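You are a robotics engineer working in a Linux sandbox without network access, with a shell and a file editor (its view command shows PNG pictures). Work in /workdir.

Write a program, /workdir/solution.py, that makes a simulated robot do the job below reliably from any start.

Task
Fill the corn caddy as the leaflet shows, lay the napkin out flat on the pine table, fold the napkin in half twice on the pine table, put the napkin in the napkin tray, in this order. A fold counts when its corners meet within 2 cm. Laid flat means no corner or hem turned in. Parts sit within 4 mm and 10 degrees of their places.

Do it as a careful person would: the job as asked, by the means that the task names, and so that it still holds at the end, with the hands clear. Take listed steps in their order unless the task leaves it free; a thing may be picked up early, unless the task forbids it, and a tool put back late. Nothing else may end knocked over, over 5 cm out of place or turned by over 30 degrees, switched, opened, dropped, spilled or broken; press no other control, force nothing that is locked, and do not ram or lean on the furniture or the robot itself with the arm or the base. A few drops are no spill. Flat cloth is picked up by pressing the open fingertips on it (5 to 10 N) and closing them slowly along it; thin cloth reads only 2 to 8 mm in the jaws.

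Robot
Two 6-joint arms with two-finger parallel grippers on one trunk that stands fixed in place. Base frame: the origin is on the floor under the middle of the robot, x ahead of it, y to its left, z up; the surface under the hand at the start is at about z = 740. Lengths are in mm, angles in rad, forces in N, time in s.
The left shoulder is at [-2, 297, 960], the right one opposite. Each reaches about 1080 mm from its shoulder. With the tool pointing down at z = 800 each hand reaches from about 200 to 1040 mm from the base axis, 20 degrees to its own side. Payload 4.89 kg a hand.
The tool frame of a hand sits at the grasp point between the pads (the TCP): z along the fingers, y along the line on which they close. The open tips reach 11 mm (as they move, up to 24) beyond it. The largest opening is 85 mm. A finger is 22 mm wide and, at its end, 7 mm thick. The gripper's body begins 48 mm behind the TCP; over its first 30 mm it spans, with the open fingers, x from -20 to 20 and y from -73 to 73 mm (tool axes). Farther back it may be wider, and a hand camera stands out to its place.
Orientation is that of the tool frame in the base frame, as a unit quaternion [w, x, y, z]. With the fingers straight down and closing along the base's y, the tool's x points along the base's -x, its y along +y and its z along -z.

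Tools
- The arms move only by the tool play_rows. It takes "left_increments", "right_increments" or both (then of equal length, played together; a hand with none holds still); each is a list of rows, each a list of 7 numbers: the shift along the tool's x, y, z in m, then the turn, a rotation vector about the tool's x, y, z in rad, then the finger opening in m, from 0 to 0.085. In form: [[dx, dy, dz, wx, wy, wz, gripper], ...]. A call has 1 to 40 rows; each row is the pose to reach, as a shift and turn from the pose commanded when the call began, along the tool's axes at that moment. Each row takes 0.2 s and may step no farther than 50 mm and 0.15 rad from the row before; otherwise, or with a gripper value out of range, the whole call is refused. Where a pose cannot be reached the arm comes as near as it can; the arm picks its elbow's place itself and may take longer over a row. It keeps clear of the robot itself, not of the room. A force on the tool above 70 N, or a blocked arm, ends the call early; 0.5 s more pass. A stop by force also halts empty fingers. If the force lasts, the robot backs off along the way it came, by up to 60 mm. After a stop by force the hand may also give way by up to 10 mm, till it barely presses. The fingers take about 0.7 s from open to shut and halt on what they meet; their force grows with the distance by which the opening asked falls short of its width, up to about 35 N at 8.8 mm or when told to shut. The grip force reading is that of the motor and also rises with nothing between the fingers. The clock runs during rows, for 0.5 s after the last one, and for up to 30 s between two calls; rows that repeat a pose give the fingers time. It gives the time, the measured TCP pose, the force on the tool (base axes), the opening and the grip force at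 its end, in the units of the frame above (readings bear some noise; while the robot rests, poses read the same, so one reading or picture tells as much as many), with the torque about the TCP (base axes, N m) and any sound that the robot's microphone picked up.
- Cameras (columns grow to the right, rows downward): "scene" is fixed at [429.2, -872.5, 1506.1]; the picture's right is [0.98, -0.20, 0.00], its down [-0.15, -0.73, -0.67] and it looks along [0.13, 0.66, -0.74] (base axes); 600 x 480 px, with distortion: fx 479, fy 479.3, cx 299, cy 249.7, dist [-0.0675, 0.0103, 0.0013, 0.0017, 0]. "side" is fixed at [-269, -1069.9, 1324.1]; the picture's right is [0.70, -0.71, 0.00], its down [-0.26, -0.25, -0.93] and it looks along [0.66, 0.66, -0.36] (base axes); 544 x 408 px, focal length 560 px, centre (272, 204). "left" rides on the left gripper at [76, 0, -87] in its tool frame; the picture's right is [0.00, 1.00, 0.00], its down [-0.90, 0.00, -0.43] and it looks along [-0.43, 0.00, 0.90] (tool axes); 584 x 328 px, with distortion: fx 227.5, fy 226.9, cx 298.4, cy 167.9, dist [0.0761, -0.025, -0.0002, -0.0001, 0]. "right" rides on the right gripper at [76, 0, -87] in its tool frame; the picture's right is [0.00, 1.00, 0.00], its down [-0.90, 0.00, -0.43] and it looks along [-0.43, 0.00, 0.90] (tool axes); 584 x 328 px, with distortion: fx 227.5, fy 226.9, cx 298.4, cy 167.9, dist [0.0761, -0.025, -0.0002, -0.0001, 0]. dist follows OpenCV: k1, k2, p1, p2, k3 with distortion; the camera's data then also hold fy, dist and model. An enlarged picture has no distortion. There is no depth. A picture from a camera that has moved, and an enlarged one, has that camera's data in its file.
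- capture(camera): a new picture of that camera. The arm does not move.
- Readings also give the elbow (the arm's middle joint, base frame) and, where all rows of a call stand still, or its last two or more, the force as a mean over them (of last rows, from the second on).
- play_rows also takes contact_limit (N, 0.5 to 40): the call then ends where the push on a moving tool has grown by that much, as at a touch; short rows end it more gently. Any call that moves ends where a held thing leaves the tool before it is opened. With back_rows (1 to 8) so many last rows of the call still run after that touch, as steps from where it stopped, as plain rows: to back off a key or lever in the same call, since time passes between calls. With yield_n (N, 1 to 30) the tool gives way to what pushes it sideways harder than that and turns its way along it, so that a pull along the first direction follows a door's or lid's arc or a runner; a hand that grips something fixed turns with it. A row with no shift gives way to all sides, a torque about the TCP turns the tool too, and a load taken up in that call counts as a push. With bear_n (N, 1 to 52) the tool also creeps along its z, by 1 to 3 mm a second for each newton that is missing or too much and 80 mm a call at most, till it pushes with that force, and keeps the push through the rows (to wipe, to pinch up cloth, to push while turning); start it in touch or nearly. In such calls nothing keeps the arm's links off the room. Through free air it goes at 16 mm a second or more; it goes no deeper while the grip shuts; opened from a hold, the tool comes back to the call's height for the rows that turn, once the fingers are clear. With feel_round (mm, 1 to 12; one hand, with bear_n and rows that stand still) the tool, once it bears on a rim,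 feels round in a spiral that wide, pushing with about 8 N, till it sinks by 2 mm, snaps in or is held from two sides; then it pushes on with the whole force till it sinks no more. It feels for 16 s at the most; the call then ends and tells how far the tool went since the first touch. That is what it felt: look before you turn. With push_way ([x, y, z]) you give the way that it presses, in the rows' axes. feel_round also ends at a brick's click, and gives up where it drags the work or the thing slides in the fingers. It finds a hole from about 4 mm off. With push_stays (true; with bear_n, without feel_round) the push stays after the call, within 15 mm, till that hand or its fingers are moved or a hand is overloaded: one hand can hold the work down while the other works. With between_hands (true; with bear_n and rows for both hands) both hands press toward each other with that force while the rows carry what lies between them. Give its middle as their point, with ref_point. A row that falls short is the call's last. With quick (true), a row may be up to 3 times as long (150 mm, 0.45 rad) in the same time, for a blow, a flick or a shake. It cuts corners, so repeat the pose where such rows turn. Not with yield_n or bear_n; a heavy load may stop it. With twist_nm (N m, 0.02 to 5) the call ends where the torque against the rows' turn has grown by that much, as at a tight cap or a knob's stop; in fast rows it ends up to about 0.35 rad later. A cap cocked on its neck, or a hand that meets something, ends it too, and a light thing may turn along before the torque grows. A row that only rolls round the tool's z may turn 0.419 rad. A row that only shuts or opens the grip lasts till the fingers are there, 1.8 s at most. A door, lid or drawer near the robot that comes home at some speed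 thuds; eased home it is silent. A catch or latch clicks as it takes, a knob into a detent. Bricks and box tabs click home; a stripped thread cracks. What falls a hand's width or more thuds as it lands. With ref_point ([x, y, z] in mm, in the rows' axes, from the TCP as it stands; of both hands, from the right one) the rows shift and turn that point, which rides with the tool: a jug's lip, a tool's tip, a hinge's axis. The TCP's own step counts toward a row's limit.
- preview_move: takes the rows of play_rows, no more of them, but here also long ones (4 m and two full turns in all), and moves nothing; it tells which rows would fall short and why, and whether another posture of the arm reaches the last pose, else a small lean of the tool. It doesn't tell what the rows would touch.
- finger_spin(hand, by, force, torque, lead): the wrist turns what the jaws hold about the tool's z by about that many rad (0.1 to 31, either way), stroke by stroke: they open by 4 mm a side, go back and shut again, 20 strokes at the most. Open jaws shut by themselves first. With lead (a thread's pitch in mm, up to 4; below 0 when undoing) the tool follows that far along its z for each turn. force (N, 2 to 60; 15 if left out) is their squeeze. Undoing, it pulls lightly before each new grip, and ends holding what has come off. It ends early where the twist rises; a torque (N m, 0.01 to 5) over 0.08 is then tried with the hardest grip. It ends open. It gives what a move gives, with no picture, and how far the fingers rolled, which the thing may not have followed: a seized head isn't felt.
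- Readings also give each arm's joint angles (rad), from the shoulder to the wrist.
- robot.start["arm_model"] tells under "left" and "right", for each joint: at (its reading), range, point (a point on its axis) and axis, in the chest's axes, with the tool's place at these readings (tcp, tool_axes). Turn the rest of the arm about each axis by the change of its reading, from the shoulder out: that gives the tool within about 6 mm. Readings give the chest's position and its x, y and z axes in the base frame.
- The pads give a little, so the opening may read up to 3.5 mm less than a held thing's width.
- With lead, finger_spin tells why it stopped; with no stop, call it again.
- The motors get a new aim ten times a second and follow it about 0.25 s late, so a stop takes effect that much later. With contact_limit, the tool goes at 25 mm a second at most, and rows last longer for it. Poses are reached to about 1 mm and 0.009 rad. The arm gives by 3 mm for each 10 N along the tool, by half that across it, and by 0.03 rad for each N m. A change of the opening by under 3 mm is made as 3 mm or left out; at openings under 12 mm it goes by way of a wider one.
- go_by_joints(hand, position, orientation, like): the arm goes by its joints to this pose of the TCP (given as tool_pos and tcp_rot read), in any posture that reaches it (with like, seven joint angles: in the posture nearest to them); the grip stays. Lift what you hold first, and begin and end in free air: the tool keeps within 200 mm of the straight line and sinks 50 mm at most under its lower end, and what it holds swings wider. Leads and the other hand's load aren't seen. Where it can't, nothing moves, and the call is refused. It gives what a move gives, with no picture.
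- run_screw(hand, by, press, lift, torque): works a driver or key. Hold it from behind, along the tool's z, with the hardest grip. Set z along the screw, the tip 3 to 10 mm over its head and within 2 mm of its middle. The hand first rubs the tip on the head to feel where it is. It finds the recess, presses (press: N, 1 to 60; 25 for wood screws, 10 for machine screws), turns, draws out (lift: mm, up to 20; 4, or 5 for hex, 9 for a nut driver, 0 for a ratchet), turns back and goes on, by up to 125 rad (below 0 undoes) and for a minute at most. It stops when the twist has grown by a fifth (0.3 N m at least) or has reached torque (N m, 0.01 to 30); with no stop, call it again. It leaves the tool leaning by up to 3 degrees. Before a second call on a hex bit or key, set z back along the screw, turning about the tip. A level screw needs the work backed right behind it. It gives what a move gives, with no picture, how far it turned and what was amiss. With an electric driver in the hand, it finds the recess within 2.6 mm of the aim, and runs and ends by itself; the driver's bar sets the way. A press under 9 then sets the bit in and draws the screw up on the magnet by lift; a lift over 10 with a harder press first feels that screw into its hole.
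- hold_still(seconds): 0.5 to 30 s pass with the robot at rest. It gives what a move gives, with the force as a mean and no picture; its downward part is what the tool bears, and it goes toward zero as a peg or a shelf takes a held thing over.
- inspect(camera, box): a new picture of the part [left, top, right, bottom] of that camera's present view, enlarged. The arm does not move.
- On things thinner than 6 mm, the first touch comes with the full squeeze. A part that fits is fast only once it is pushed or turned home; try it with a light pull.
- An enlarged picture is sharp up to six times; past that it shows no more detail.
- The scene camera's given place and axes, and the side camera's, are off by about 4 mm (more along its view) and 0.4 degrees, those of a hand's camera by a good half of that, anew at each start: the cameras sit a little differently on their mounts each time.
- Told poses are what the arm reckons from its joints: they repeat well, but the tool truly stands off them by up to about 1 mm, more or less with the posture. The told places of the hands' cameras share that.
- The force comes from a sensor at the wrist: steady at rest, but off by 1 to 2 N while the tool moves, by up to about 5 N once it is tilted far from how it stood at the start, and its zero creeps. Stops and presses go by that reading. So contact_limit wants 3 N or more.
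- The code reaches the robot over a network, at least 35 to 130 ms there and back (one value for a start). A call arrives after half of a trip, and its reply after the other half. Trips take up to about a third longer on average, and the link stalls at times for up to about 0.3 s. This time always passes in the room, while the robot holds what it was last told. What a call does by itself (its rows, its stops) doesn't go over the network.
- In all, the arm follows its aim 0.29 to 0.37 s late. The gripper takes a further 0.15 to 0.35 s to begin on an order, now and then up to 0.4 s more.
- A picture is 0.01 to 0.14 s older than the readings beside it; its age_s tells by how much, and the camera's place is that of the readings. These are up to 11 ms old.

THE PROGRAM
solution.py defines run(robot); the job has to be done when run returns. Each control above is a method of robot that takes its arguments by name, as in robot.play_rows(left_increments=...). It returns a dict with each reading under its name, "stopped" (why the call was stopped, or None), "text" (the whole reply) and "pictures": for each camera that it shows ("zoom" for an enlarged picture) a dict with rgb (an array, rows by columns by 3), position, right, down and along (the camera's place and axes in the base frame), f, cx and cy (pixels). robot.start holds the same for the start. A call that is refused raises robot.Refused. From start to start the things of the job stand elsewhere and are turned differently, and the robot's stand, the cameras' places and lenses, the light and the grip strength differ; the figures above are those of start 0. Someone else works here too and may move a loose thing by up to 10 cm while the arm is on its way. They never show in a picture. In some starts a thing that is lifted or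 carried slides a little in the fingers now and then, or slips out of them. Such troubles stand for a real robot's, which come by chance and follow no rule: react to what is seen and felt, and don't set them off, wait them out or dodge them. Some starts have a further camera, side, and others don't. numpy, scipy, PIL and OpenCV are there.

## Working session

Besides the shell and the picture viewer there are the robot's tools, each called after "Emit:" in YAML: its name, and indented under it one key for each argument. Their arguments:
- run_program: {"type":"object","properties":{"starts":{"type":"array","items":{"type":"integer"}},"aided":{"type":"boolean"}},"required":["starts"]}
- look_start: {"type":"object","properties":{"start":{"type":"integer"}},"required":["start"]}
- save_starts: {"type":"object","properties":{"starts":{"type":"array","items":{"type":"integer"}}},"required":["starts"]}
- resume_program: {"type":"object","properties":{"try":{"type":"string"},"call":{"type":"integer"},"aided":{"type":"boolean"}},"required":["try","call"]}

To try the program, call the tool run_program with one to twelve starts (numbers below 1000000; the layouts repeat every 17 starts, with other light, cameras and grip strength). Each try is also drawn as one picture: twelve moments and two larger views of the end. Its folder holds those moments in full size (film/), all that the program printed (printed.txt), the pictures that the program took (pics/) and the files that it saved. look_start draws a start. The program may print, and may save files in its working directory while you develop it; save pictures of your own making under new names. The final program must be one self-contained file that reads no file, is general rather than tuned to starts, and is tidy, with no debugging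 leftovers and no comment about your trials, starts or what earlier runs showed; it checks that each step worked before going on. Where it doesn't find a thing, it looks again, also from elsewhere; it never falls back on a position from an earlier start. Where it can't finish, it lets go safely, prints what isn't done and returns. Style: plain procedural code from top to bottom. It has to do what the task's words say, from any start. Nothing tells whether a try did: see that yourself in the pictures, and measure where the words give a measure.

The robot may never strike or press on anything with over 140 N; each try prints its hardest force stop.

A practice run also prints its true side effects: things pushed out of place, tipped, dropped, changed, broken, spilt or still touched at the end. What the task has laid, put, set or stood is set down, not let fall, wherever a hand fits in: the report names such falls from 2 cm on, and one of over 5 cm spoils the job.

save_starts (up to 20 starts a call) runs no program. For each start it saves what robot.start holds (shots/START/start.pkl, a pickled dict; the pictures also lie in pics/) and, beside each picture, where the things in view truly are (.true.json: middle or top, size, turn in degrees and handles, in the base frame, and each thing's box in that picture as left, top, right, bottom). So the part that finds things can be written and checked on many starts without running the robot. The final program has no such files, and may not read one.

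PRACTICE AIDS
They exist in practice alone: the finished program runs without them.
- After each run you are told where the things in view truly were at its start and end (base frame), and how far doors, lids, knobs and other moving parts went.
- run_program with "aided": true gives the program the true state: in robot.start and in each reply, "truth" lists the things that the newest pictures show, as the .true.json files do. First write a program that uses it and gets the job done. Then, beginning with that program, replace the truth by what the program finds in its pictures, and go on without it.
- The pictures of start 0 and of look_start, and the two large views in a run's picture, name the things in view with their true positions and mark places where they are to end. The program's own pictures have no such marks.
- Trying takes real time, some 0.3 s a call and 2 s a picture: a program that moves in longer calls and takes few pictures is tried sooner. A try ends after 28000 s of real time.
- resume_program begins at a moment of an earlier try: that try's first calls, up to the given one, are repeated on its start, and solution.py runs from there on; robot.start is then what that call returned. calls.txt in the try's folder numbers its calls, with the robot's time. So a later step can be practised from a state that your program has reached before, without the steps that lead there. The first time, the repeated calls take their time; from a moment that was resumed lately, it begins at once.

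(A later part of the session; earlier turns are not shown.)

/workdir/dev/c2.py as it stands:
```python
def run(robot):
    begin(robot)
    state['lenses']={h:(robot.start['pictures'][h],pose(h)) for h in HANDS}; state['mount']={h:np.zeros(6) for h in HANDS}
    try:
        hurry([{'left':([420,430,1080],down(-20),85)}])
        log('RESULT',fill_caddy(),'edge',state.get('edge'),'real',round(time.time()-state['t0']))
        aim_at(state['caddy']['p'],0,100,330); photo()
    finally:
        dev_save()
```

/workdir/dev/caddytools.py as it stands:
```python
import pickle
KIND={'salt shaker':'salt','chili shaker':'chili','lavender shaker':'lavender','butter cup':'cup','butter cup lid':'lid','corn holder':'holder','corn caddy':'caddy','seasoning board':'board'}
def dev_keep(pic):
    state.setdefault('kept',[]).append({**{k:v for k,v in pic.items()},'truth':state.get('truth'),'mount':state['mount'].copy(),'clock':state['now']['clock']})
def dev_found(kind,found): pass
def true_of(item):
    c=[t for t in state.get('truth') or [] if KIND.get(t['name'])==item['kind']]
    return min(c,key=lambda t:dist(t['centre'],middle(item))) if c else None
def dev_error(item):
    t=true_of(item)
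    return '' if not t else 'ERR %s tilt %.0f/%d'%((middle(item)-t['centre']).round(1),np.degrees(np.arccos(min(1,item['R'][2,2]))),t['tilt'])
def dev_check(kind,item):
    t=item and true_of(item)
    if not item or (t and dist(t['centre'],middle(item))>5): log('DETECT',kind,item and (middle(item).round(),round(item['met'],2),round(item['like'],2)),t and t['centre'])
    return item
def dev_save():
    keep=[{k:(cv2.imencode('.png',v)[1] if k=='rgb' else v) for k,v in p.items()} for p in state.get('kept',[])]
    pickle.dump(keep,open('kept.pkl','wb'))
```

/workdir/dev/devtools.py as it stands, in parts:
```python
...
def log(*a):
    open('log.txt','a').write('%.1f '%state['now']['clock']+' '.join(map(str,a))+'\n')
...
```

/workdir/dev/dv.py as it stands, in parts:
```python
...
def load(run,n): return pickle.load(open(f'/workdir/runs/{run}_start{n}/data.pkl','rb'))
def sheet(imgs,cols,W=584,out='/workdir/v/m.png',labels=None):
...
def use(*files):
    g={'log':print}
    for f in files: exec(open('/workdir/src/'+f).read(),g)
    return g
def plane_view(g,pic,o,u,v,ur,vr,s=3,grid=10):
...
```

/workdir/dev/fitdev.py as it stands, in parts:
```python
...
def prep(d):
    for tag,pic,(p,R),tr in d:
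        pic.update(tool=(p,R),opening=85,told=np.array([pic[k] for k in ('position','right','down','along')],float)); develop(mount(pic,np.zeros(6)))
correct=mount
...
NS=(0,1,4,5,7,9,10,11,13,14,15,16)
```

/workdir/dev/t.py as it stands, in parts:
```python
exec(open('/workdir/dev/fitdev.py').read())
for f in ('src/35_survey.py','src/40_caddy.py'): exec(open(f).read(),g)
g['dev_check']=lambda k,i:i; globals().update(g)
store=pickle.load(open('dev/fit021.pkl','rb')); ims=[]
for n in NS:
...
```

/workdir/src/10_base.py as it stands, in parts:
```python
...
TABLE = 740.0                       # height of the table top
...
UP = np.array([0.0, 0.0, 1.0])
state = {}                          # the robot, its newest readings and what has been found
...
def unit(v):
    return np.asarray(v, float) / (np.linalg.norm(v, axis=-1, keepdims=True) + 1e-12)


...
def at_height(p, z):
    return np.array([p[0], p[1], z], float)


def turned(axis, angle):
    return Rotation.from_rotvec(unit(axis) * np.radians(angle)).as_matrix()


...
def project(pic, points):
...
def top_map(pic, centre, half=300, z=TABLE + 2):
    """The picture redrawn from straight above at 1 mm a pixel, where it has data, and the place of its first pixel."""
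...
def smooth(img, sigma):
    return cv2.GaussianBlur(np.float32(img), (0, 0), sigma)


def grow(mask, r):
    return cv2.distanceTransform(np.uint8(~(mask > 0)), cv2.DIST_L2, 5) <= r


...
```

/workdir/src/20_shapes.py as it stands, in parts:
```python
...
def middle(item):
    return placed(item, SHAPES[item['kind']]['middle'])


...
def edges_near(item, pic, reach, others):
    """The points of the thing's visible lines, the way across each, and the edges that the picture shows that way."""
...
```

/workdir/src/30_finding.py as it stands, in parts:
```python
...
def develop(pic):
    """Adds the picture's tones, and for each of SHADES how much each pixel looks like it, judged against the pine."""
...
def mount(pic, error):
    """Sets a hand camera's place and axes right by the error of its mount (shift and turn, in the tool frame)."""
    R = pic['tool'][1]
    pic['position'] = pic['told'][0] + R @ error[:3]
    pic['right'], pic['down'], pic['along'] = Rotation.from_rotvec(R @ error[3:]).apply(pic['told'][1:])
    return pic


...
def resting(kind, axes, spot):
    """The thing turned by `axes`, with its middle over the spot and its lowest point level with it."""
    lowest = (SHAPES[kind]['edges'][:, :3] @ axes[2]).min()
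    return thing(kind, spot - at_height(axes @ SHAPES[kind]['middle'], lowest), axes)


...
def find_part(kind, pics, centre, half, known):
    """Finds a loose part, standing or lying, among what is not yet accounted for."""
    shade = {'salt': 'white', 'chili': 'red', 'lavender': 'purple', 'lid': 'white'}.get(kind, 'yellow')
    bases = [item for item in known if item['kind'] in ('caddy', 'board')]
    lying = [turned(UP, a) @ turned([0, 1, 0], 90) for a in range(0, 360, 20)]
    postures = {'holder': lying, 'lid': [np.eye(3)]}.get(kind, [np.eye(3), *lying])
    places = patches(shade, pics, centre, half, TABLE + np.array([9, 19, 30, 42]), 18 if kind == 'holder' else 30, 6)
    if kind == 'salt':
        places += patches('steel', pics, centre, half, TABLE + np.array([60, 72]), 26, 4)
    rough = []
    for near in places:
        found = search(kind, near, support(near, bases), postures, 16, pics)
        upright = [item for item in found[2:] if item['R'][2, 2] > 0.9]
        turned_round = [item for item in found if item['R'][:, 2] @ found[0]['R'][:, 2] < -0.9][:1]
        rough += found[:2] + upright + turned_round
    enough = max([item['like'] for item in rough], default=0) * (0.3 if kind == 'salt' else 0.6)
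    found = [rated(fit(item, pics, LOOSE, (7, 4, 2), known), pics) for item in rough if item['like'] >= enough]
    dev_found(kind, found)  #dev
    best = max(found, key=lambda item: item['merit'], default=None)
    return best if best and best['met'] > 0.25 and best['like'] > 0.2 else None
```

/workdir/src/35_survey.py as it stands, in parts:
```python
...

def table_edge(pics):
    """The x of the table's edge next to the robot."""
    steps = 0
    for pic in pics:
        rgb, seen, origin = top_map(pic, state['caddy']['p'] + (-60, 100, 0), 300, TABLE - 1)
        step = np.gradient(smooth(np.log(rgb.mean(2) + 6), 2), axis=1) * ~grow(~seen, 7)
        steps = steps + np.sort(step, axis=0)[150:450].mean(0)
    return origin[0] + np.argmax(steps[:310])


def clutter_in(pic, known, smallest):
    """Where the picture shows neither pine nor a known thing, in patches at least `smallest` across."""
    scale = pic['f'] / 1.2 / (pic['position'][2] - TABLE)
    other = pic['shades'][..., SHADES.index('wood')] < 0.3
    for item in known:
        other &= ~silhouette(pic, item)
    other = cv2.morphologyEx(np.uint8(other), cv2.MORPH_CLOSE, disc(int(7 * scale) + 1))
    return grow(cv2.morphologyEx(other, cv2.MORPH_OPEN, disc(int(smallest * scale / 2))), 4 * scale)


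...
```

View /workdir/v/m.png

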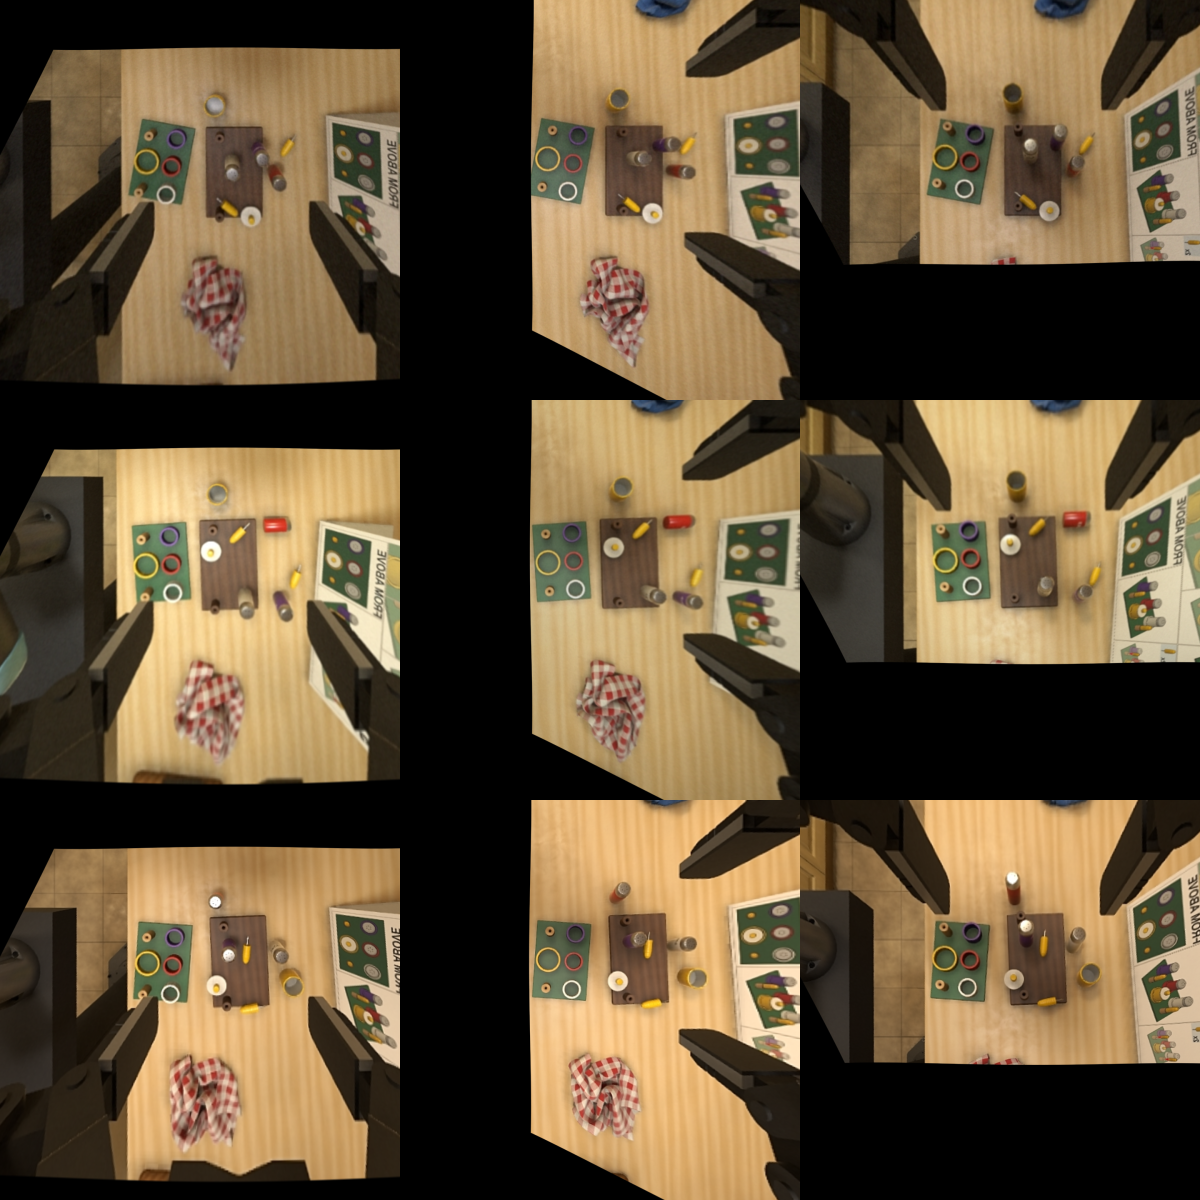

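```bash
cd /workdir && python3 - <<'E'
import re
s=open('src/35_survey.py').read()
a=s.index('def table_edge'); b=s.index('def clutter_in')
s=s[:a]+'''def table_edge(pics):
    """The x of the table's edge next to the robot: the first long step to darker on the way from the caddy."""
    steps = []
    for pic in pics:
        rgb, seen, origin = top_map(pic, state['caddy']['p'], 300, TABLE - 1)
        light = smooth(np.log(rgb.mean(2) + 6), 2)
        usable = ~grow(~seen | (light < np.percentile(light[seen], 80) - 1.3), 8)
        steps.append(np.where(usable, np.gradient(light, axis=1), 0)[np.r_[:170, 430:600], :290])
    step = np.percentile(np.vstack(steps), 85, axis=0)
    peaks = np.flatnonzero((step == ndimage.maximum_filter1d(step, 15)) & (step >= min(0.022, step.max())))
    return origin[0] + peaks[-1]


'''+s[b:]
open('src/35_survey.py','w').write(s)
E
cat > dev/t3.py <<'E'
exec(open('/workdir/dev/fitdev.py').read())
for f in ('src/35_survey.py','src/40_caddy.py'): exec(open(f).read().replace("    return origin[0] + peaks[-1]","    print(np.round(step[ndimage.maximum_filter1d(step,15)==step],3)[-7:]); return origin[0] + peaks[-1]"),g)
globals().update(g)
store=pickle.load(open('dev/fit021.pkl','rb')); ims=[]
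for n in NS:
    d=load('021',n); prep(d); c,items=store[n]; state['caddy']=items[0]
    for x in d: correct(x[1],c)
    print(n,table_edge([d[k][1] for k in (0,2,4)]),items[0]['p'][0].round())
E
python3 dev/t3.py; python3 dev/t.py
```

```text
[0.001 0.014 0.002 0.07  0.007 0.006 0.008]
0 350.1073989772561 457.0
[0.014 0.072 0.007 0.006 0.006 0.006 0.006]
1 399.7675878489305 504.0
[0.001 0.011 0.    0.076 0.006 0.006 0.006]
4 398.8380648497867 504.0
[0.    0.001 0.072 0.006 0.009 0.006 0.005]
5 398.92018499410796 490.0
[0.    0.065 0.007 0.009 0.007 0.006 0.006]
7 398.05995394787504 497.0
[0.016 0.002 0.081 0.006 0.007 0.006 0.007]
9 298.2832874492814 399.0
[0.002 0.047 0.005 0.004 0.005 0.005 0.006]
10 249.06353485252822 368.0
[0.002 0.043 0.005 0.006 0.006 0.006 0.007]
11 199.44256275925324 317.0
[0.046 0.006 0.008 0.007 0.005 0.006 0.006]
13 248.783541387512 356.0
[0.    0.065 0.007 0.009 0.007 0.006 0.007]
14 249.88828303960946 348.0
[0.    0.    0.071 0.006 0.008 0.006 0.007]
15 350.14322062156236 452.0
[0.002 0.001 0.085 0.009 0.007 0.006 0.006]
16 298.5967314710357 394.0
0  ca 83/76 bo 70/79 cu 64/81 li 90/95 la 63/73 ch 61/76 ho 81/95 ho 73/98 sa 67/57 349.84846600941245 6.5
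       sa seat 0.0 y0 w48, ch seat 0.0 y0 w48, la seat 0.0 y0 w48, cu seat 0.0 y0 w64, li seat 0.0 y0 w29, ho move 4.0 y125 w31, ho move 15.8 y129 w82, 0.2
1  ca 84/74 bo 74/80 cu 59/83 li 85/95 la 64/57 ch 59/91 ho 76/98 ho 73/98 sa 74/88 399.47710861267024 6.2
       sa move 4.0 y-83 w48, ch erect 0.0 y-101 w48, la seat 0.0 y0 w48, cu seat 0.0 y0 w64, li seat 0.0 y0 w29, ho move 5.1 y123 w31, ho move 9.6 y1 w82, 0.2
4  ca 83/75 bo 71/81 cu 59/76!3,4 li 90/92 la 61/58 ch 67/91 ho 82/92 ho 70/94 sa 70/86 398.7125567832961 6.3
       sa move 4.0 y94 w48, ch seat 0.0 y0 w48, la seat 0.0 y0 w48, cu seat 0.0 y0 w64, li seat 0.0 y0 w29, ho move 8.0 y6 w82, ho erect 0.0 y92 w31, 0.2
5  ca 83/77 bo 73/78 cu 56/74!3,8 li 89/90 la 65/68 ch 68/80 ho 78/97 ho 69/98 sa 78/91 399.0164872628693 6.4
       sa move 4.0 y92 w48, ch seat 0.0 y0 w48, la seat 0.0 y0 w48, cu seat 0.0 y-2 w64, li seat 0.0 y0 w29, ho erect 0.0 y93 w31, ho move 4.0 y38 w31, 0.2
7  ca 76/74 bo 68/70 cu 53/75 li 81/94 la 60/52 ch 56/89 ho 77/98 ho 62/89 sa 62/73 398.75426201091807 7.0
       sa seat 0.0 y0 w48, ch move 4.0 y0 w48, la seat 0.0 y0 w48, cu seat 0.0 y0 w64, li seat 0.0 y0 w29, ho move 4.0 y-7 w31, ho move 11.2 y51 w25, 0.2
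9  ca 84/75 bo 74/80 cu 64/86 li 91/92 la 73/87 ch 69/88 ho 81/96 ho 80/97 sa 68/56 298.084860163082 6.1
       sa seat 0.0 y0 w48, ch seat 0.0 y0 w48, la move 4.0 y0 w48, cu seat 0.0 y0 w64, li seat 0.1 y-15 w29, ho move 4.0 y-45 w31, ho move 4.6 y125 w31, 0.2
10  ca 84/77 bo 77/69 cu 58/83 li 92/92 la 70/87 ch 66/79 ho 83/99 ho 82/94 sa 74/64 248.9312360734753 6.2
       sa seat 0.0 y0 w48, ch seat 0.0 y0 w48, la move 4.0 y-83 w48, cu seat 0.0 y0 w64, li seat 0.0 y0 w29, ho move 4.0 y-124 w31, ho move 5.5 y37 w31, 0.2
11  ca 82/75 bo 72/77 cu 69/77 li 90/92 la 59/54 ch 68/90 ho 83/96 ho 70/97 sa 65/57 199.21223461512574 6.5
       sa seat 0.0 y0 w48, ch move 4.0 y-2 w48, la seat 0.0 y0 w48, cu seat 0.0 y0 w64, li seat 0.0 y0 w29, ho move 47.0 y111 w31, ho move 4.0 y-44 w31, 0.3
13  ca 83/77 bo 72/78 cu 55/74!3,5 li 88/94 la 67/72 ch 69/85 ho 84/91 ho 75/97 sa 72/61 248.7426772372596 6.8
       sa seat 0.0 y0 w48, ch seat 0.0 y0 w48, la seat 0.0 y0 w48, cu seat 0.0 y0 w64, li seat 0.0 y0 w29, ho move 7.7 y-108 w82, ho move 4.0 y34 w31, 0.2
14  ca 80/74 bo 71/74 cu 52/80 li 84/94 la 62/73 ch 57/82 ho 79/98 ho 72/97 sa 46/99!497,90 249.81277745069536 6.1
       sa seat 0.0 y0 w48, ch seat 0.0 y0 w48, la seat 0.0 y0 w48, cu seat 0.0 y0 w64, li seat 0.0 y0 w29, ho erect 0.0 y-105 w31, ho move 4.6 y18 w31, 0.2
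15  ca 73/73 bo 66/77 cu 54/71 li 78/93 la 67/84 ch 59/81 ho 69/97 ho 68/94 sa 55/58 350.1466029084243 6.4
       sa seat 0.0 y0 w48, ch seat 0.0 y0 w48, la move 4.0 y4 w48, cu seat 0.1 y-15 w64, li seat 0.3 y-60 w29, ho move 4.7 y14 w31, ho move 42.4 y75 w31, 0.3
16  ca 86/78 bo 74/74 cu 58/76!3,4 li 90/94 la 72/80 ch 73/82 ho 77/97 ho 76/97 sa 67/62 298.42162842978945 6.5
       sa seat 0.0 y0 w48, ch seat 0.0 y0 w48, la seat 0.0 y0 w48, cu seat 0.0 y0 w64, li seat 0.0 y0 w29, ho move 4.0 y-10 w31, ho erect 5.0 y95 w25, 0.2
```

View /workdir/v/m.png

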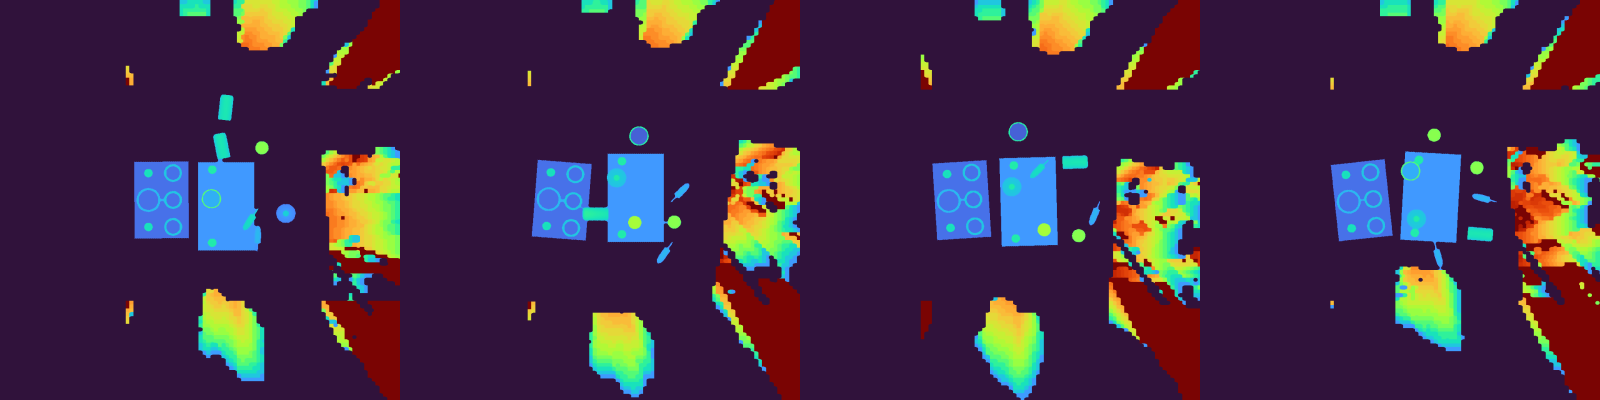

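```bash
cd /workdir && ./build.sh src/10_base.py src/20_shapes.py src/30_finding.py src/35_survey.py src/40_caddy.py dev/devtools.py dev/caddytools.py dev/c2.py
```

```text
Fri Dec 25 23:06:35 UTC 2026
```

Emit:
run_program:
  starts: [0,4]
  aided: true

```text
start 0: the program ran to its end; ended at 579 s after 388 calls; force stops 0; side effects: caddy holder on the floor; picture: runs/022_start0/film.png
truly, at the start (base frame, mm): corn caddy middle [457.0, -394.0, 756.0], turned -80.0 degrees; salt shaker middle [637.0, -401.0, 784.0], turned -165.0 degrees; chili shaker middle [744.0, -370.0, 772.0], turned 136.0 degrees; lavender shaker middle [703.0, -433.0, 784.0], turned -21.0 degrees; butter cup middle [595.0, -543.0, 760.0], turned -45.0 degrees; butter cup lid middle [684.0, -265.0, 764.0], turned 136.0 degrees; corn holder middle [783.0, -440.0, 749.0], turned 35.0 degrees; corn holder middle [624.0, -292.0, 761.0], turned 129.0 degrees; napkin middle [598.0, -34.0, 761.0], its own corners [[598.0, -128.0, 741.0], [509.0, -51.0, 741.0], [674.0, 66.0, 742.0], [656.0, -24.0, 777.0]], 22% lying open; pine table top [748.0, -240.0, 740.0], turned 90.0 degrees; napkin tray top [516.0, 309.0, 746.0], turned -96.0 degrees; seasoning board middle [643.0, -370.0, 758.0], turned -90.0 degrees; napkin tray middle [516.0, 309.0, 755.0], turned -96.0 degrees
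truly, at the end (base frame, mm): corn caddy middle [446.0, -413.0, 756.0], turned -74.0 degrees; salt shaker middle [455.0, -337.0, 778.0], turned -159.0 degrees; chili shaker middle [475.0, -405.0, 778.0], turned 142.0 degrees; lavender shaker middle [495.0, -473.0, 778.0], turned -13.0 degrees; butter cup middle [414.0, -422.0, 766.0], turned -38.0 degrees; butter cup lid middle [414.0, -422.0, 792.0], turned 143.0 degrees; corn holder middle [112.0, -425.0, 9.0], turned -59.0 degrees; corn holder middle [394.0, -355.0, 783.0], turned 17.0 degrees; napkin middle [598.0, -34.0, 761.0], its own corners [[598.0, -128.0, 741.0], [509.0, -51.0, 741.0], [674.0, 66.0, 742.0], [656.0, -24.0, 777.0]], 22% lying open; pine table top [748.0, -240.0, 740.0], turned 90.0 degrees; napkin tray top [516.0, 309.0, 746.0], turned -96.0 degrees; seasoning board middle [643.0, -370.0, 758.0], turned -90.0 degrees; napkin tray middle [516.0, 309.0, 755.0], turned -96.0 degrees

start 4: the program ran to its end; ended at 365 s after 274 calls; force stops 0; side effects: none; picture: runs/022_start4/film.png
truly, at the start (base frame, mm): corn caddy middle [504.0, -331.0, 756.0], turned -90.0 degrees; salt shaker middle [663.0, -150.0, 757.0], turned -175.0 degrees; chili shaker middle [664.0, -356.0, 784.0], turned -95.0 degrees; lavender shaker middle [742.0, -467.0, 772.0], turned -14.0 degrees; butter cup middle [806.0, -223.0, 760.0], turned -61.0 degrees; butter cup lid middle [625.0, -291.0, 764.0], turned 87.0 degrees; corn holder middle [610.0, -435.0, 749.0], turned 7.0 degrees; corn holder middle [698.0, -266.0, 761.0], turned -178.0 degrees; napkin middle [591.0, 30.0, 760.0], its own corners [[593.0, -66.0, 741.0], [513.0, 19.0, 741.0], [682.0, 114.0, 741.0], [598.0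, 34.0, 788.0]], 23% lying open; pine table top [798.0, -190.0, 740.0], turned 90.0 degrees; napkin tray top [568.0, 337.0, 746.0], turned -80.0 degrees; seasoning board middle [693.0, -320.0, 758.0], turned -90.0 degrees; napkin tray middle [568.0, 337.0, 755.0], turned -80.0 degrees; caddy leaflet middle [1000.0, -212.0, 873.0], turned -79.0 degrees
truly, at the end (base frame, mm): corn caddy middle [504.0, -331.0, 756.0], turned -90.0 degrees; salt shaker middle [535.0, -261.0, 778.0], turned 134.0 degrees; chili shaker middle [535.0, -331.0, 778.0], turned -96.0 degrees; lavender shaker middle [533.0, -400.0, 778.0], turned -14.0 degrees; butter cup middle [471.0, -331.0, 766.0], turned -60.0 degrees; butter cup lid middle [471.0, -331.0, 792.0], turned 82.0 degrees; corn holder middle [610.0, -435.0, 749.0], turned 7.0 degrees; corn holder middle [698.0, -266.0, 761.0], turned -178.0 degrees; napkin middle [591.0, 30.0, 760.0], its own corners [[593.0, -66.0, 741.0], [513.0, 19.0, 741.0], [682.0, 114.0, 741.0], [598.0, 34.0, 788.0]], 23% lying open; pine table top [798.0, -190.0, 740.0], turned 90.0 degrees; napkin tray top [568.0, 337.0, 746.0], turned -80.0 degrees; seasoning board middle [693.0, -320.0, 758.0], turned -90.0 degrees; napkin tray middle [568.0, 337.0, 755.0], turned -80.0 degrees
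```

```bash
cd /workdir; cut -c1-170 runs/022_start0/log.txt | head -120; echo; cut -c1-170 runs/022_start4/log.txt | tail -42
```

```text
11.8 calib [ 1.1  2.  -0. ] [ 0.02 -0.32  0.17] [(np.float64(0.88), np.float64(0.04)), (np.float64(0.84), np.float64(0.07)), (np.float64(0.86), np.float64(0.04)), (np.flo
30.5 examine salt met 0.81 0.78 like 0.08 moved 1.2 ERR [0.6 1.  2.1] tilt 0/0
30.5 sits 0 [163.7 -80.9   7.6] tilt 0.2
30.5 grip salt ('seat', np.float64(0.0), 0, 48)
38.9 shut 34.0 33.7 short 0.1
42.5 caddy met 0.88 [-0.1 -0.7  0. ]
42.5 held met 0.75 [0.4 0.4 0.8] turn 0.3 ERR [-0.1  0.5  0.6] tilt 0/0
44.1 held met 0.77 [ 0.5 -0.2 -0.5] turn 0.1 ERR [-0.4  0.4  1. ] tilt 0/0
44.1 caddy met 0.85 [-0.1  0.3  0. ]
47.4 stopped play_rows stopped in row 5 (right hand): the force on the tool changed by as much as was asked; the 
47.4 seat 0 yaw 0 short 1.1 [0.4, -0.2, 1.2]
53.3 examine salt met 0.68 0.64 like 0.33 moved 1.3 ERR [0.7 0.7 1.4] tilt 0/0
53.3 sits 0 [1.1 0.3 0.9] tilt 0.5
57.6 examine chili met 0.73 0.73 like 0.65 moved 0.9 ERR [0.7 0.9 1.4] tilt 0/0
57.6 sits 1 [258.7  19.5  -5.1] tilt 0.1
57.6 grip chili ('seat', np.float64(0.0), 0, 48)
65.4 shut 33.6 34.1 short -0.3
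69.2 caddy met 0.83 [ 0.3 -0.1 -0. ]
69.2 held met 0.87 [0.2 0.5 0.9] turn 0.3 ERR [0.9 1.  0.7] tilt 0/0
70.8 held met 0.83 [ 0.4  0.5 -0.6] turn 0.2 ERR [-0.3  0.3  0. ] tilt 0/0
70.8 caddy met 0.80 [0.1 0.4 0. ]
74.2 stopped play_rows stopped in row 5 (right hand): the force on the tool changed by as much as was asked; the 
74.2 seat 1 yaw 0 short 0.7 [0.4, 0.0, 0.2]
81.0 examine chili met 0.76 0.75 like 0.78 moved 1.7 ERR [0.2 1.  2. ] tilt 0/0
81.0 sits 1 [-0.2 -0.7  1.5] tilt 0.1
86.5 examine lavender met 0.73 0.73 like 0.62 moved 0.9 ERR [0.3 1.  1.7] tilt 0/0
86.5 sits 2 [204.5  25.1   7.2] tilt 0.2
86.5 grip lavender ('seat', np.float64(0.0), 0, 48)
94.7 shut 34.0 33.7 short 0.0
98.3 caddy met 0.83 [-0.3 -0.4 -0. ]
98.3 held met 0.85 [0.3 0.6 1.3] turn 0.3 ERR [0.5 0.1 0.6] tilt 0/0
100.0 held met 0.86 [ 0.1  0.2 -0.8] turn 0.1 ERR [-0.2  0.3  0.4] tilt 0/0
100.0 caddy met 0.73 [ 0.5  0.5 -0. ]
103.3 stopped play_rows stopped in row 5 (right hand): the force on the tool changed by as much as was asked; the 
103.3 seat 2 yaw 0 short 0.6 [0.6, -0.5, 0.4]
109.4 examine lavender met 0.77 0.74 like 0.74 moved 1.6 ERR [-0.   0.8  2. ] tilt 0/0
109.4 sits 2 [-0.1 -0.1  1.5] tilt 0.2
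114.9 examine cup met 0.83 0.83 like 0.73 moved 0.7 ERR [0.8 0.6 0. ] tilt 1/0
114.9 sits 3 [ 172.  -142.6   -5.9] tilt 0.5
114.9 grip cup ('seat', np.float64(0.0), 0, 64)
123.3 shut 36.4 0.0 short 0.1
130.4 examine cup met 0.07 0.07 like 0.00 moved 2.0 ERR [62.1 44.4 -0.5] tilt 4/0
147.0 examine cup met 0.80 0.81 like 0.77 moved 0.9 ERR [0.6 0.6 0.1] tilt 0/0
147.0 sits 3 [ 110.1 -184.9   -5.8] tilt 0.4
147.0 grip cup ('seat', np.float64(0.0), 0, 64)
154.9 shut 49.6 33.6 short -0.1
158.7 caddy met 0.77 [ 0.3 -0.7  0.1]
158.7 held met 0.86 [ 1.   0.6 -0.3] turn 0.8 ERR [0.3 0.3 0. ] tilt 1/1
160.4 held met 0.82 [-0.1  0.2 -0.1] turn 0.2 ERR [-0.4  0.3  1. ] tilt 0/1
160.4 caddy met 0.79 [-0.1  0.2  0.2]
163.6 stopped play_rows stopped in row 4 (right hand): the force on the tool changed by as much as was asked; the 
163.6 seat 3 yaw 0 short 0.6 [0.0, -0.3, 1.3]
170.5 examine cup met 0.89 0.89 like 0.87 moved 0.7 ERR [-0.1  0.1  0.7] tilt 0/0
170.5 sits 3 [ 0.3 -0.2  0.6] tilt 0.2
176.0 examine lid met 0.89 0.89 like 0.30 moved 0.6 ERR [0.9 0.7 0.7] tilt 1/0
176.0 sits 4 [261.3 135.6 -28.8] tilt 0.5
176.0 grip lid ('seat', np.float64(0.0), 0, 29)
184.4 shut 15.5 32.8 short 0.3
188.6 caddy met 0.76 [-0.3 -0.1 -0. ]
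188.6 held met 0.85 [ 0.3  0.8 -0.3] turn 0.2 ERR [0.9 0.4 0.1] tilt 0/1
190.3 held met 0.89 [ 0.3 -0.3 -0.3] turn -0.3 ERR [-0.1  0.9  0.2] tilt 0/1
190.3 caddy met 0.75 [ 0.2 -0.1  0.1]
193.4 stopped play_rows stopped in row 3 (right hand): the force on the tool changed by as much as was asked; the 
193.4 seat 4 yaw 0 short -0.7 [0.1, 0.0, 0.4]
200.0 examine lid met 0.91 0.90 like 0.51 moved 1.0 ERR [-0.   0.6  0.9] tilt 0/0
200.0 sits 4 [ 0.3  0.5 -0.7] tilt 0.4
204.5 examine holder met 0.72 0.72 like 0.99 moved 1.5 ERR [0.1 0.8 1.4] tilt 91/90
204.5 sits 5 [ 391.3 -136.2    0.4] tilt 90.6
204.5 grip holder ('move', np.float64(4.0), 125, 31)
213.0 shut 18.1 31.8 short 0.4
222.8 stopped play_rows stopped in row 6 (right hand): the force on the tool changed by as much as was asked; the 
222.8 put down short 1.9
229.9 examine holder met 0.64 0.67 like 0.99 moved 5.0 ERR [0.9 0.9 0.9] tilt 90/90
229.9 sits 5 [  31.7 -237.7   -0.6] tilt 89.8
229.9 grip holder ('erect', np.float64(0.0), -1, 31)
238.8 shut 17.6 31.0 short -0.5
245.2 caddy met 0.79 [ 0.1  1.2 -0.2]
245.2 held met 0.83 [ 1.7  1.  -1.5] turn 1.7 ERR [0.7 1.8 0.6] tilt 2/1
246.9 held met 0.74 [ 1.4 -0.3 -1.1] turn 2.2 ERR [0.2 3.1 0.5] tilt 2/1
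246.9 caddy met 0.70 [-0.  -0.2 -0.2]
249.6 stopped play_rows stopped in row 4 (right hand): the force on the tool changed by as much as was asked; the 
249.6 seat 5 yaw -90 short 20.2 [-2.5, -0.3, -1.5]
251.2 caddy met 0.79 [ 0.3 -0.9 -0. ]
251.2 held met 0.88 [ 0.4  0.1 -0.9] turn 0.7 ERR [0.9 2.7 0.3] tilt 1/3
252.9 held met 0.81 [ 0.5 -0.2 -0.5] turn 1.0 ERR [0.6 2.8 0.5] tilt 1/3
252.9 caddy met 0.71 [ 0.2 -0.2  0. ]
255.7 stopped play_rows stopped in row 3 (right hand): the force on the tool changed by as much as was asked; the 
255.7 seat 5 yaw -90 short 21.6 [-1.9, 0.4, 0.3]
270.6 stopped play_rows stopped in row 2 (right hand): it sank and bears again, or is held from two sides; the com
271.6 felt short -0.3
279.6 examine holder met 0.35 0.32 like 0.18 moved 1.4 ERR [-213.6  -37.1   23.5] tilt 11/90
286.7 DETECT holder (array([ 434., -451.,  754.]), np.float64(0.36), np.float64(0.21)) [625.0, -293.0, 761.0]
294.5 examine holder met 0.60 0.59 like 0.98 moved 0.4 ERR [1.3 0.8 0.5] tilt 90/90
294.5 sits 5 [187.   17.8  11.3] tilt 89.8
294.5 grip holder ('move', np.float64(7.0), 129, np.float64(82.25))
302.8 shut 66.8 33.2 short -0.1
310.7 stopped play_rows stopped in row 6 (right hand): the force on the tool changed by as much as was asked; the 
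310.7 put down short 1.3
319.1 examine holder met 0.71 0.74 like 1.00 moved 2.1 ERR [0.9 0.3 0.9] tilt 90/90
319.1 sits 5 [  32.2 -241.5   -0.4] tilt 89.7
319.1 grip holder ('erect', np.float64(0.0), 0, 31)
327.9 shut 17.6 31.6 short 0.3
334.3 caddy met 0.79 [ 0.2  0.5 -0.1]
334.3 held met 0.81 [ 2.1  0.5 -1.9] turn 2.0 ERR [0.8 2.6 1.3] tilt 2/0
336.0 held met 0.72 [ 1.  -0.1 -0.8] turn 2.0 ERR [0.3 2.5 0.5] tilt 2/1
336.0 caddy met 0.71 [ 0.  -0.3 -0. ]
338.6 stopped play_rows stopped in row 3 (right hand): the force on the tool changed by as much as was asked; the 
338.6 seat 5 yaw -90 short 21.6 [-1.8, 0.9, 0.4]
340.2 caddy met 0.80 [-0.3  0.5 -0.1]
340.2 held met 0.87 [ 0.  -0.3 -0.5] turn -0.1 ERR [0.7 3.  0.2] tilt 0/5
341.9 held met 0.75 [ 0.4  0.3 -0. ] turn 0.7 ERR [0.5 2.9 0.7] tilt 0/5
341.9 caddy met 0.70 [ 0.6 -0.4 -0.1]
344.5 stopped play_rows stopped in row 3 (right hand): the force on the tool changed by as much as was asked; the 
344.5 seat 5 yaw -90 short 21.8 [-2.4, -0.2, 0.7]
351.8 stopped play_rows stopped in row 2 (right hand): it sank and bears again, or is held from two sides; the com
352.7 felt short -0.0
360.1 examine holder met 0.61 0.58 like 0.99 moved 1.7 ERR [0.4 0.2 1.1] tilt 2/0
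360.1 sits 5 [-2.2 -0.   0.2] tilt 1.6
364.9 examine holder met 0.60 0.46 like 0.54 moved 42.2 ERR [  0.9 -83.5 -30.5] tilt 93/0
364.9 sits 6 [-58.2  64.6   4.7] tilt 93.3

150.4 examine salt met 0.68 0.64 like 0.37 moved 1.5 ERR [0.5 0.3 1.5] tilt 1/0
150.4 sits 0 [ 1.4 -0.4  0.9] tilt 0.5
154.3 examine cup met 0.77 0.80 like 0.68 moved 2.2 ERR [0.3 1.1 0.4] tilt 1/0
154.3 sits 3 [336.4 108.2  -5.7] tilt 0.6
154.3 grip cup ('seat', np.float64(0.0), 0, 64)
162.1 shut 49.9 40.3 short -0.2
166.2 caddy met 0.76 [-0.1 -0.2  0. ]
166.2 held met 0.86 [ 0.8  0.7 -0.6] turn 0.7 ERR [-0.2  1.3  0.3] tilt 1/0
167.7 held met 0.80 [0.5 0.2 0. ] turn 0.2 ERR [-0.9  1.2  0.8] tilt 0/1
167.7 caddy met 0.79 [0.  0.3 0.1]
170.5 stopped play_rows stopped in row 4 (right hand): the force on the tool changed by as much as was asked; the 
170.5 seat 3 yaw 0 short 0.7 [0.7, -0.2, 0.4]
175.9 examine cup met 0.85 0.88 like 0.75 moved 1.1 ERR [-0.2  0.9  0.4] tilt 0/0
175.9 sits 3 [ 1.1 -0.2  0.2] tilt 0.4
181.1 examine lid met 0.86 0.84 like 0.14 moved 0.4 ERR [0.3 0.8 1.1] tilt 1/0
181.1 sits 4 [155.5  39.9 -28.5] tilt 0.7
181.1 grip lid ('seat', np.float64(0.0), 0, 29)
188.7 shut 15.6 37.5 short -0.1
190.5 stopped play_rows stopped in row 4 (right hand): the held thing left the tool; the commanded pose is now the
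197.9 examine lid met 0.84 0.83 like 0.14 moved 5.0 ERR [0.1 0.2 0.9] tilt 1/0
197.9 sits 4 [157.3  35.3 -28.7] tilt 0.6
197.9 grip lid ('seat', np.float64(0.0), 0, 29)
205.6 shut 15.1 37.7 short -0.4
208.8 caddy met 0.78 [-0.1 -0.4  0. ]
208.8 held met 0.82 [ 0.1  0.7 -0.2] turn 0.0 ERR [-0.6  1.   1.1] tilt 0/1
210.0 stopped play_rows stopped in row 3 (right hand): the held thing left the tool; the commanded pose is now the
220.8 DETECT lid None None
232.3 DETECT lid (array([ 967., -419.,  754.]), np.float64(0.36), np.float64(0.24)) [471.0, -331.0, 792.0]
243.8 DETECT lid (array([ 967., -416.,  752.]), np.float64(0.4), np.float64(0.52)) [471.0, -331.0, 792.0]
255.2 DETECT lid None None
255.2 DETECT holder None None
266.9 DETECT lid (array([ 916., -156.,  752.]), np.float64(0.33), np.float64(0.77)) [471.0, -331.0, 792.0]
278.8 DETECT lid (array([1014., -241.,  750.]), np.float64(0.27), np.float64(0.46)) [471.0, -331.0, 792.0]
290.3 DETECT lid (array([1029., -244.,  752.]), np.float64(0.36), np.float64(0.26)) [471.0, -331.0, 792.0]
302.2 DETECT lid (array([ 967., -417.,  753.]), np.float64(0.4), np.float64(0.52)) [471.0, -331.0, 792.0]
314.1 DETECT lid None None
314.1 DETECT holder None None
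325.4 DETECT lid (array([ 931., -270.,  754.]), np.float64(0.42), np.float64(0.32)) [471.0, -331.0, 792.0]
336.7 DETECT lid None None
348.3 DETECT lid None None
359.8 DETECT lid (array([ 967., -417.,  752.]), np.float64(0.36), np.float64(0.49)) [471.0, -331.0, 792.0]
359.8 RESULT False edge 399.6675715343418 real 956
```

```bash
cd /workdir
cat > dev/kv.py <<'E'
import sys,time; sys.path.insert(0,'/workdir/dev')
from dv import *
g=use('10_base.py','20_shapes.py','30_finding.py','35_survey.py','40_caddy.py'); exec(open('/workdir/dev/caddytools.py').read(),g)
g['dev_found']=lambda k,f:g.__setitem__('LAST',f); globals().update(g)
def kept(run,n):
    K=pickle.load(open(f'/workdir/runs/{run}_start{n}/kept.pkl','rb'))
    for p in K: p['rgb']=cv2.imdecode(p['rgb'],1)
    return K
def ready(p,m=None):
    return develop(mount(p,p['mount']['right'] if m is None else m))
def at(K,t): return [p for p in K if abs(p['clock']-t)<.25]
def draw(pic,items,s=1.5):
    im=cv2.resize(pic['rgb'],None,fx=s,fy=s,interpolation=cv2.INTER_CUBIC)
    for it in items:
        f=edges_near(it,pic,1,[o for o in items if o is not it])
        if f:
            for q in (project(pic,f['X'])+.5)*s-.5: cv2.circle(im,(int(q[0]*16),int(q[1]*16)),10,(0,255,255),-1,cv2.LINE_AA,4)
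    return im
E
cat > dev/t3.py <<'E'
exec(open('/workdir/dev/kv.py').read())
K=kept('022',0); print(len(K),[(i,round(p['clock'],1),int(p['f'])) for i,p in enumerate(K) if 225<p['clock']<290])
idx=[i for i,p in enumerate(K) if 225<p['clock']<281]
sheet([K[i]['rgb'] for i in idx],3,584,labels=idx)
E
python3 dev/t3.py
```

```text
151 [(58, 227.6, 1351), (59, 229.9, 966), (60, 245.2, 227), (61, 245.2, 460), (62, 246.9, 324), (63, 251.2, 227), (64, 251.2, 454), (65, 252.9, 320), (66, 277.2, 1240), (67, 279.6, 1258), (68, 281.8, 227), (69, 281.8, 474), (70, 284.2, 227), (71, 284.2, 409), (72, 286.7, 227), (73, 286.7, 477)]
```

View /workdir/v/m.png

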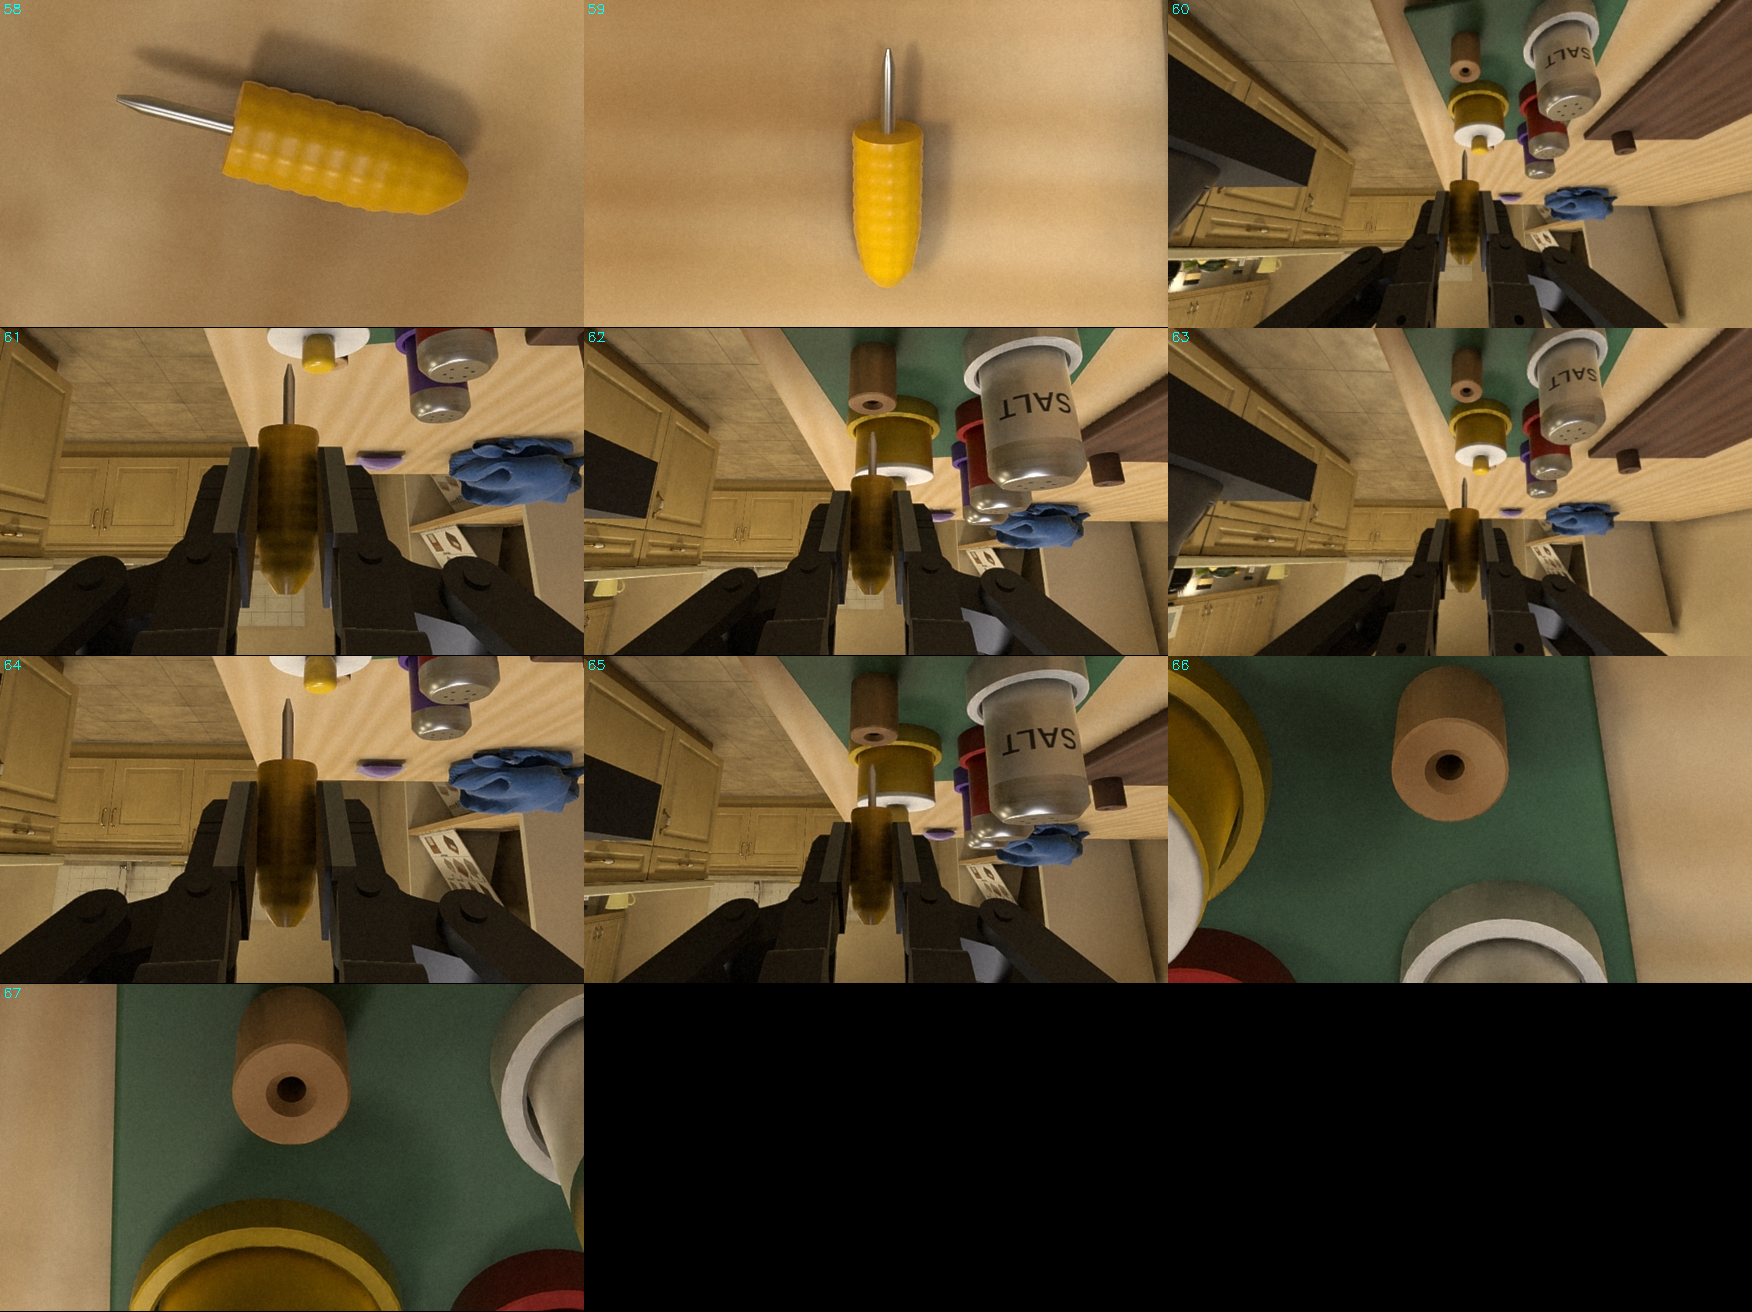

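```bash
cd /workdir && cat > dev/t3.py <<'E'
exec(open('/workdir/dev/kv.py').read())
K=kept('022',0); ims=[]
for i,j in ((58,59),):
    P=[ready(K[i]),ready(K[j])]
    t=[t for t in P[1]['truth'] if t['name']=='corn holder']; print(t)
    t=min(t,key=lambda t:t['centre'][1])
    it=resting('holder',turned(UP,0)@turned([0,1,0],90),at_height(t['centre'],740))
    it=fit(it,P,LOOSE,(6,3,1.5)); print(it['met'],it['p'],it['R'][:,2])
    for p in P:
        a=it['R'][:,2]; v=unit(np.cross(a,p['position']-middle(it)))
        ims.append(plane_view(g,p,it['p'],a,v,(-5,75),(-14,14),s=14,grid=2))
    # in-hand
    p=ready(K[61]); print(p['tool'])
sheet(ims,1,1120)
E
python3 dev/t3.py
```

```text
[{'name': 'corn holder', 'centre': [476.0, -570.0, 749.0], 'size': [18.0, 18.0, 67.0], 'yaw': -90.0, 'tilt': 90, 'foot_top_z': [736.0, 762.0]}, {'name': 'corn holder', 'centre': [625.0, -293.0, 761.0], 'size': [18.0, 18.0, 67.0], 'yaw': 129.0, 'tilt': 90, 'foot_top_z': [750.0, 772.0]}]
0.6455337030501589 [ 442.78888297 -568.74614901  749.77431326] [ 0.99993153 -0.01081442  0.00447127]
(array([ 410. , -313.8,  884.2]), array([[-1.84713923e-03,  9.99998001e-01, -7.65643210e-04],
       [ 7.07454326e-01,  7.65643210e-04, -7.06758650e-01],
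       [-7.06756651e-01, -1.84713923e-03, -7.07454326e-01]]))
```

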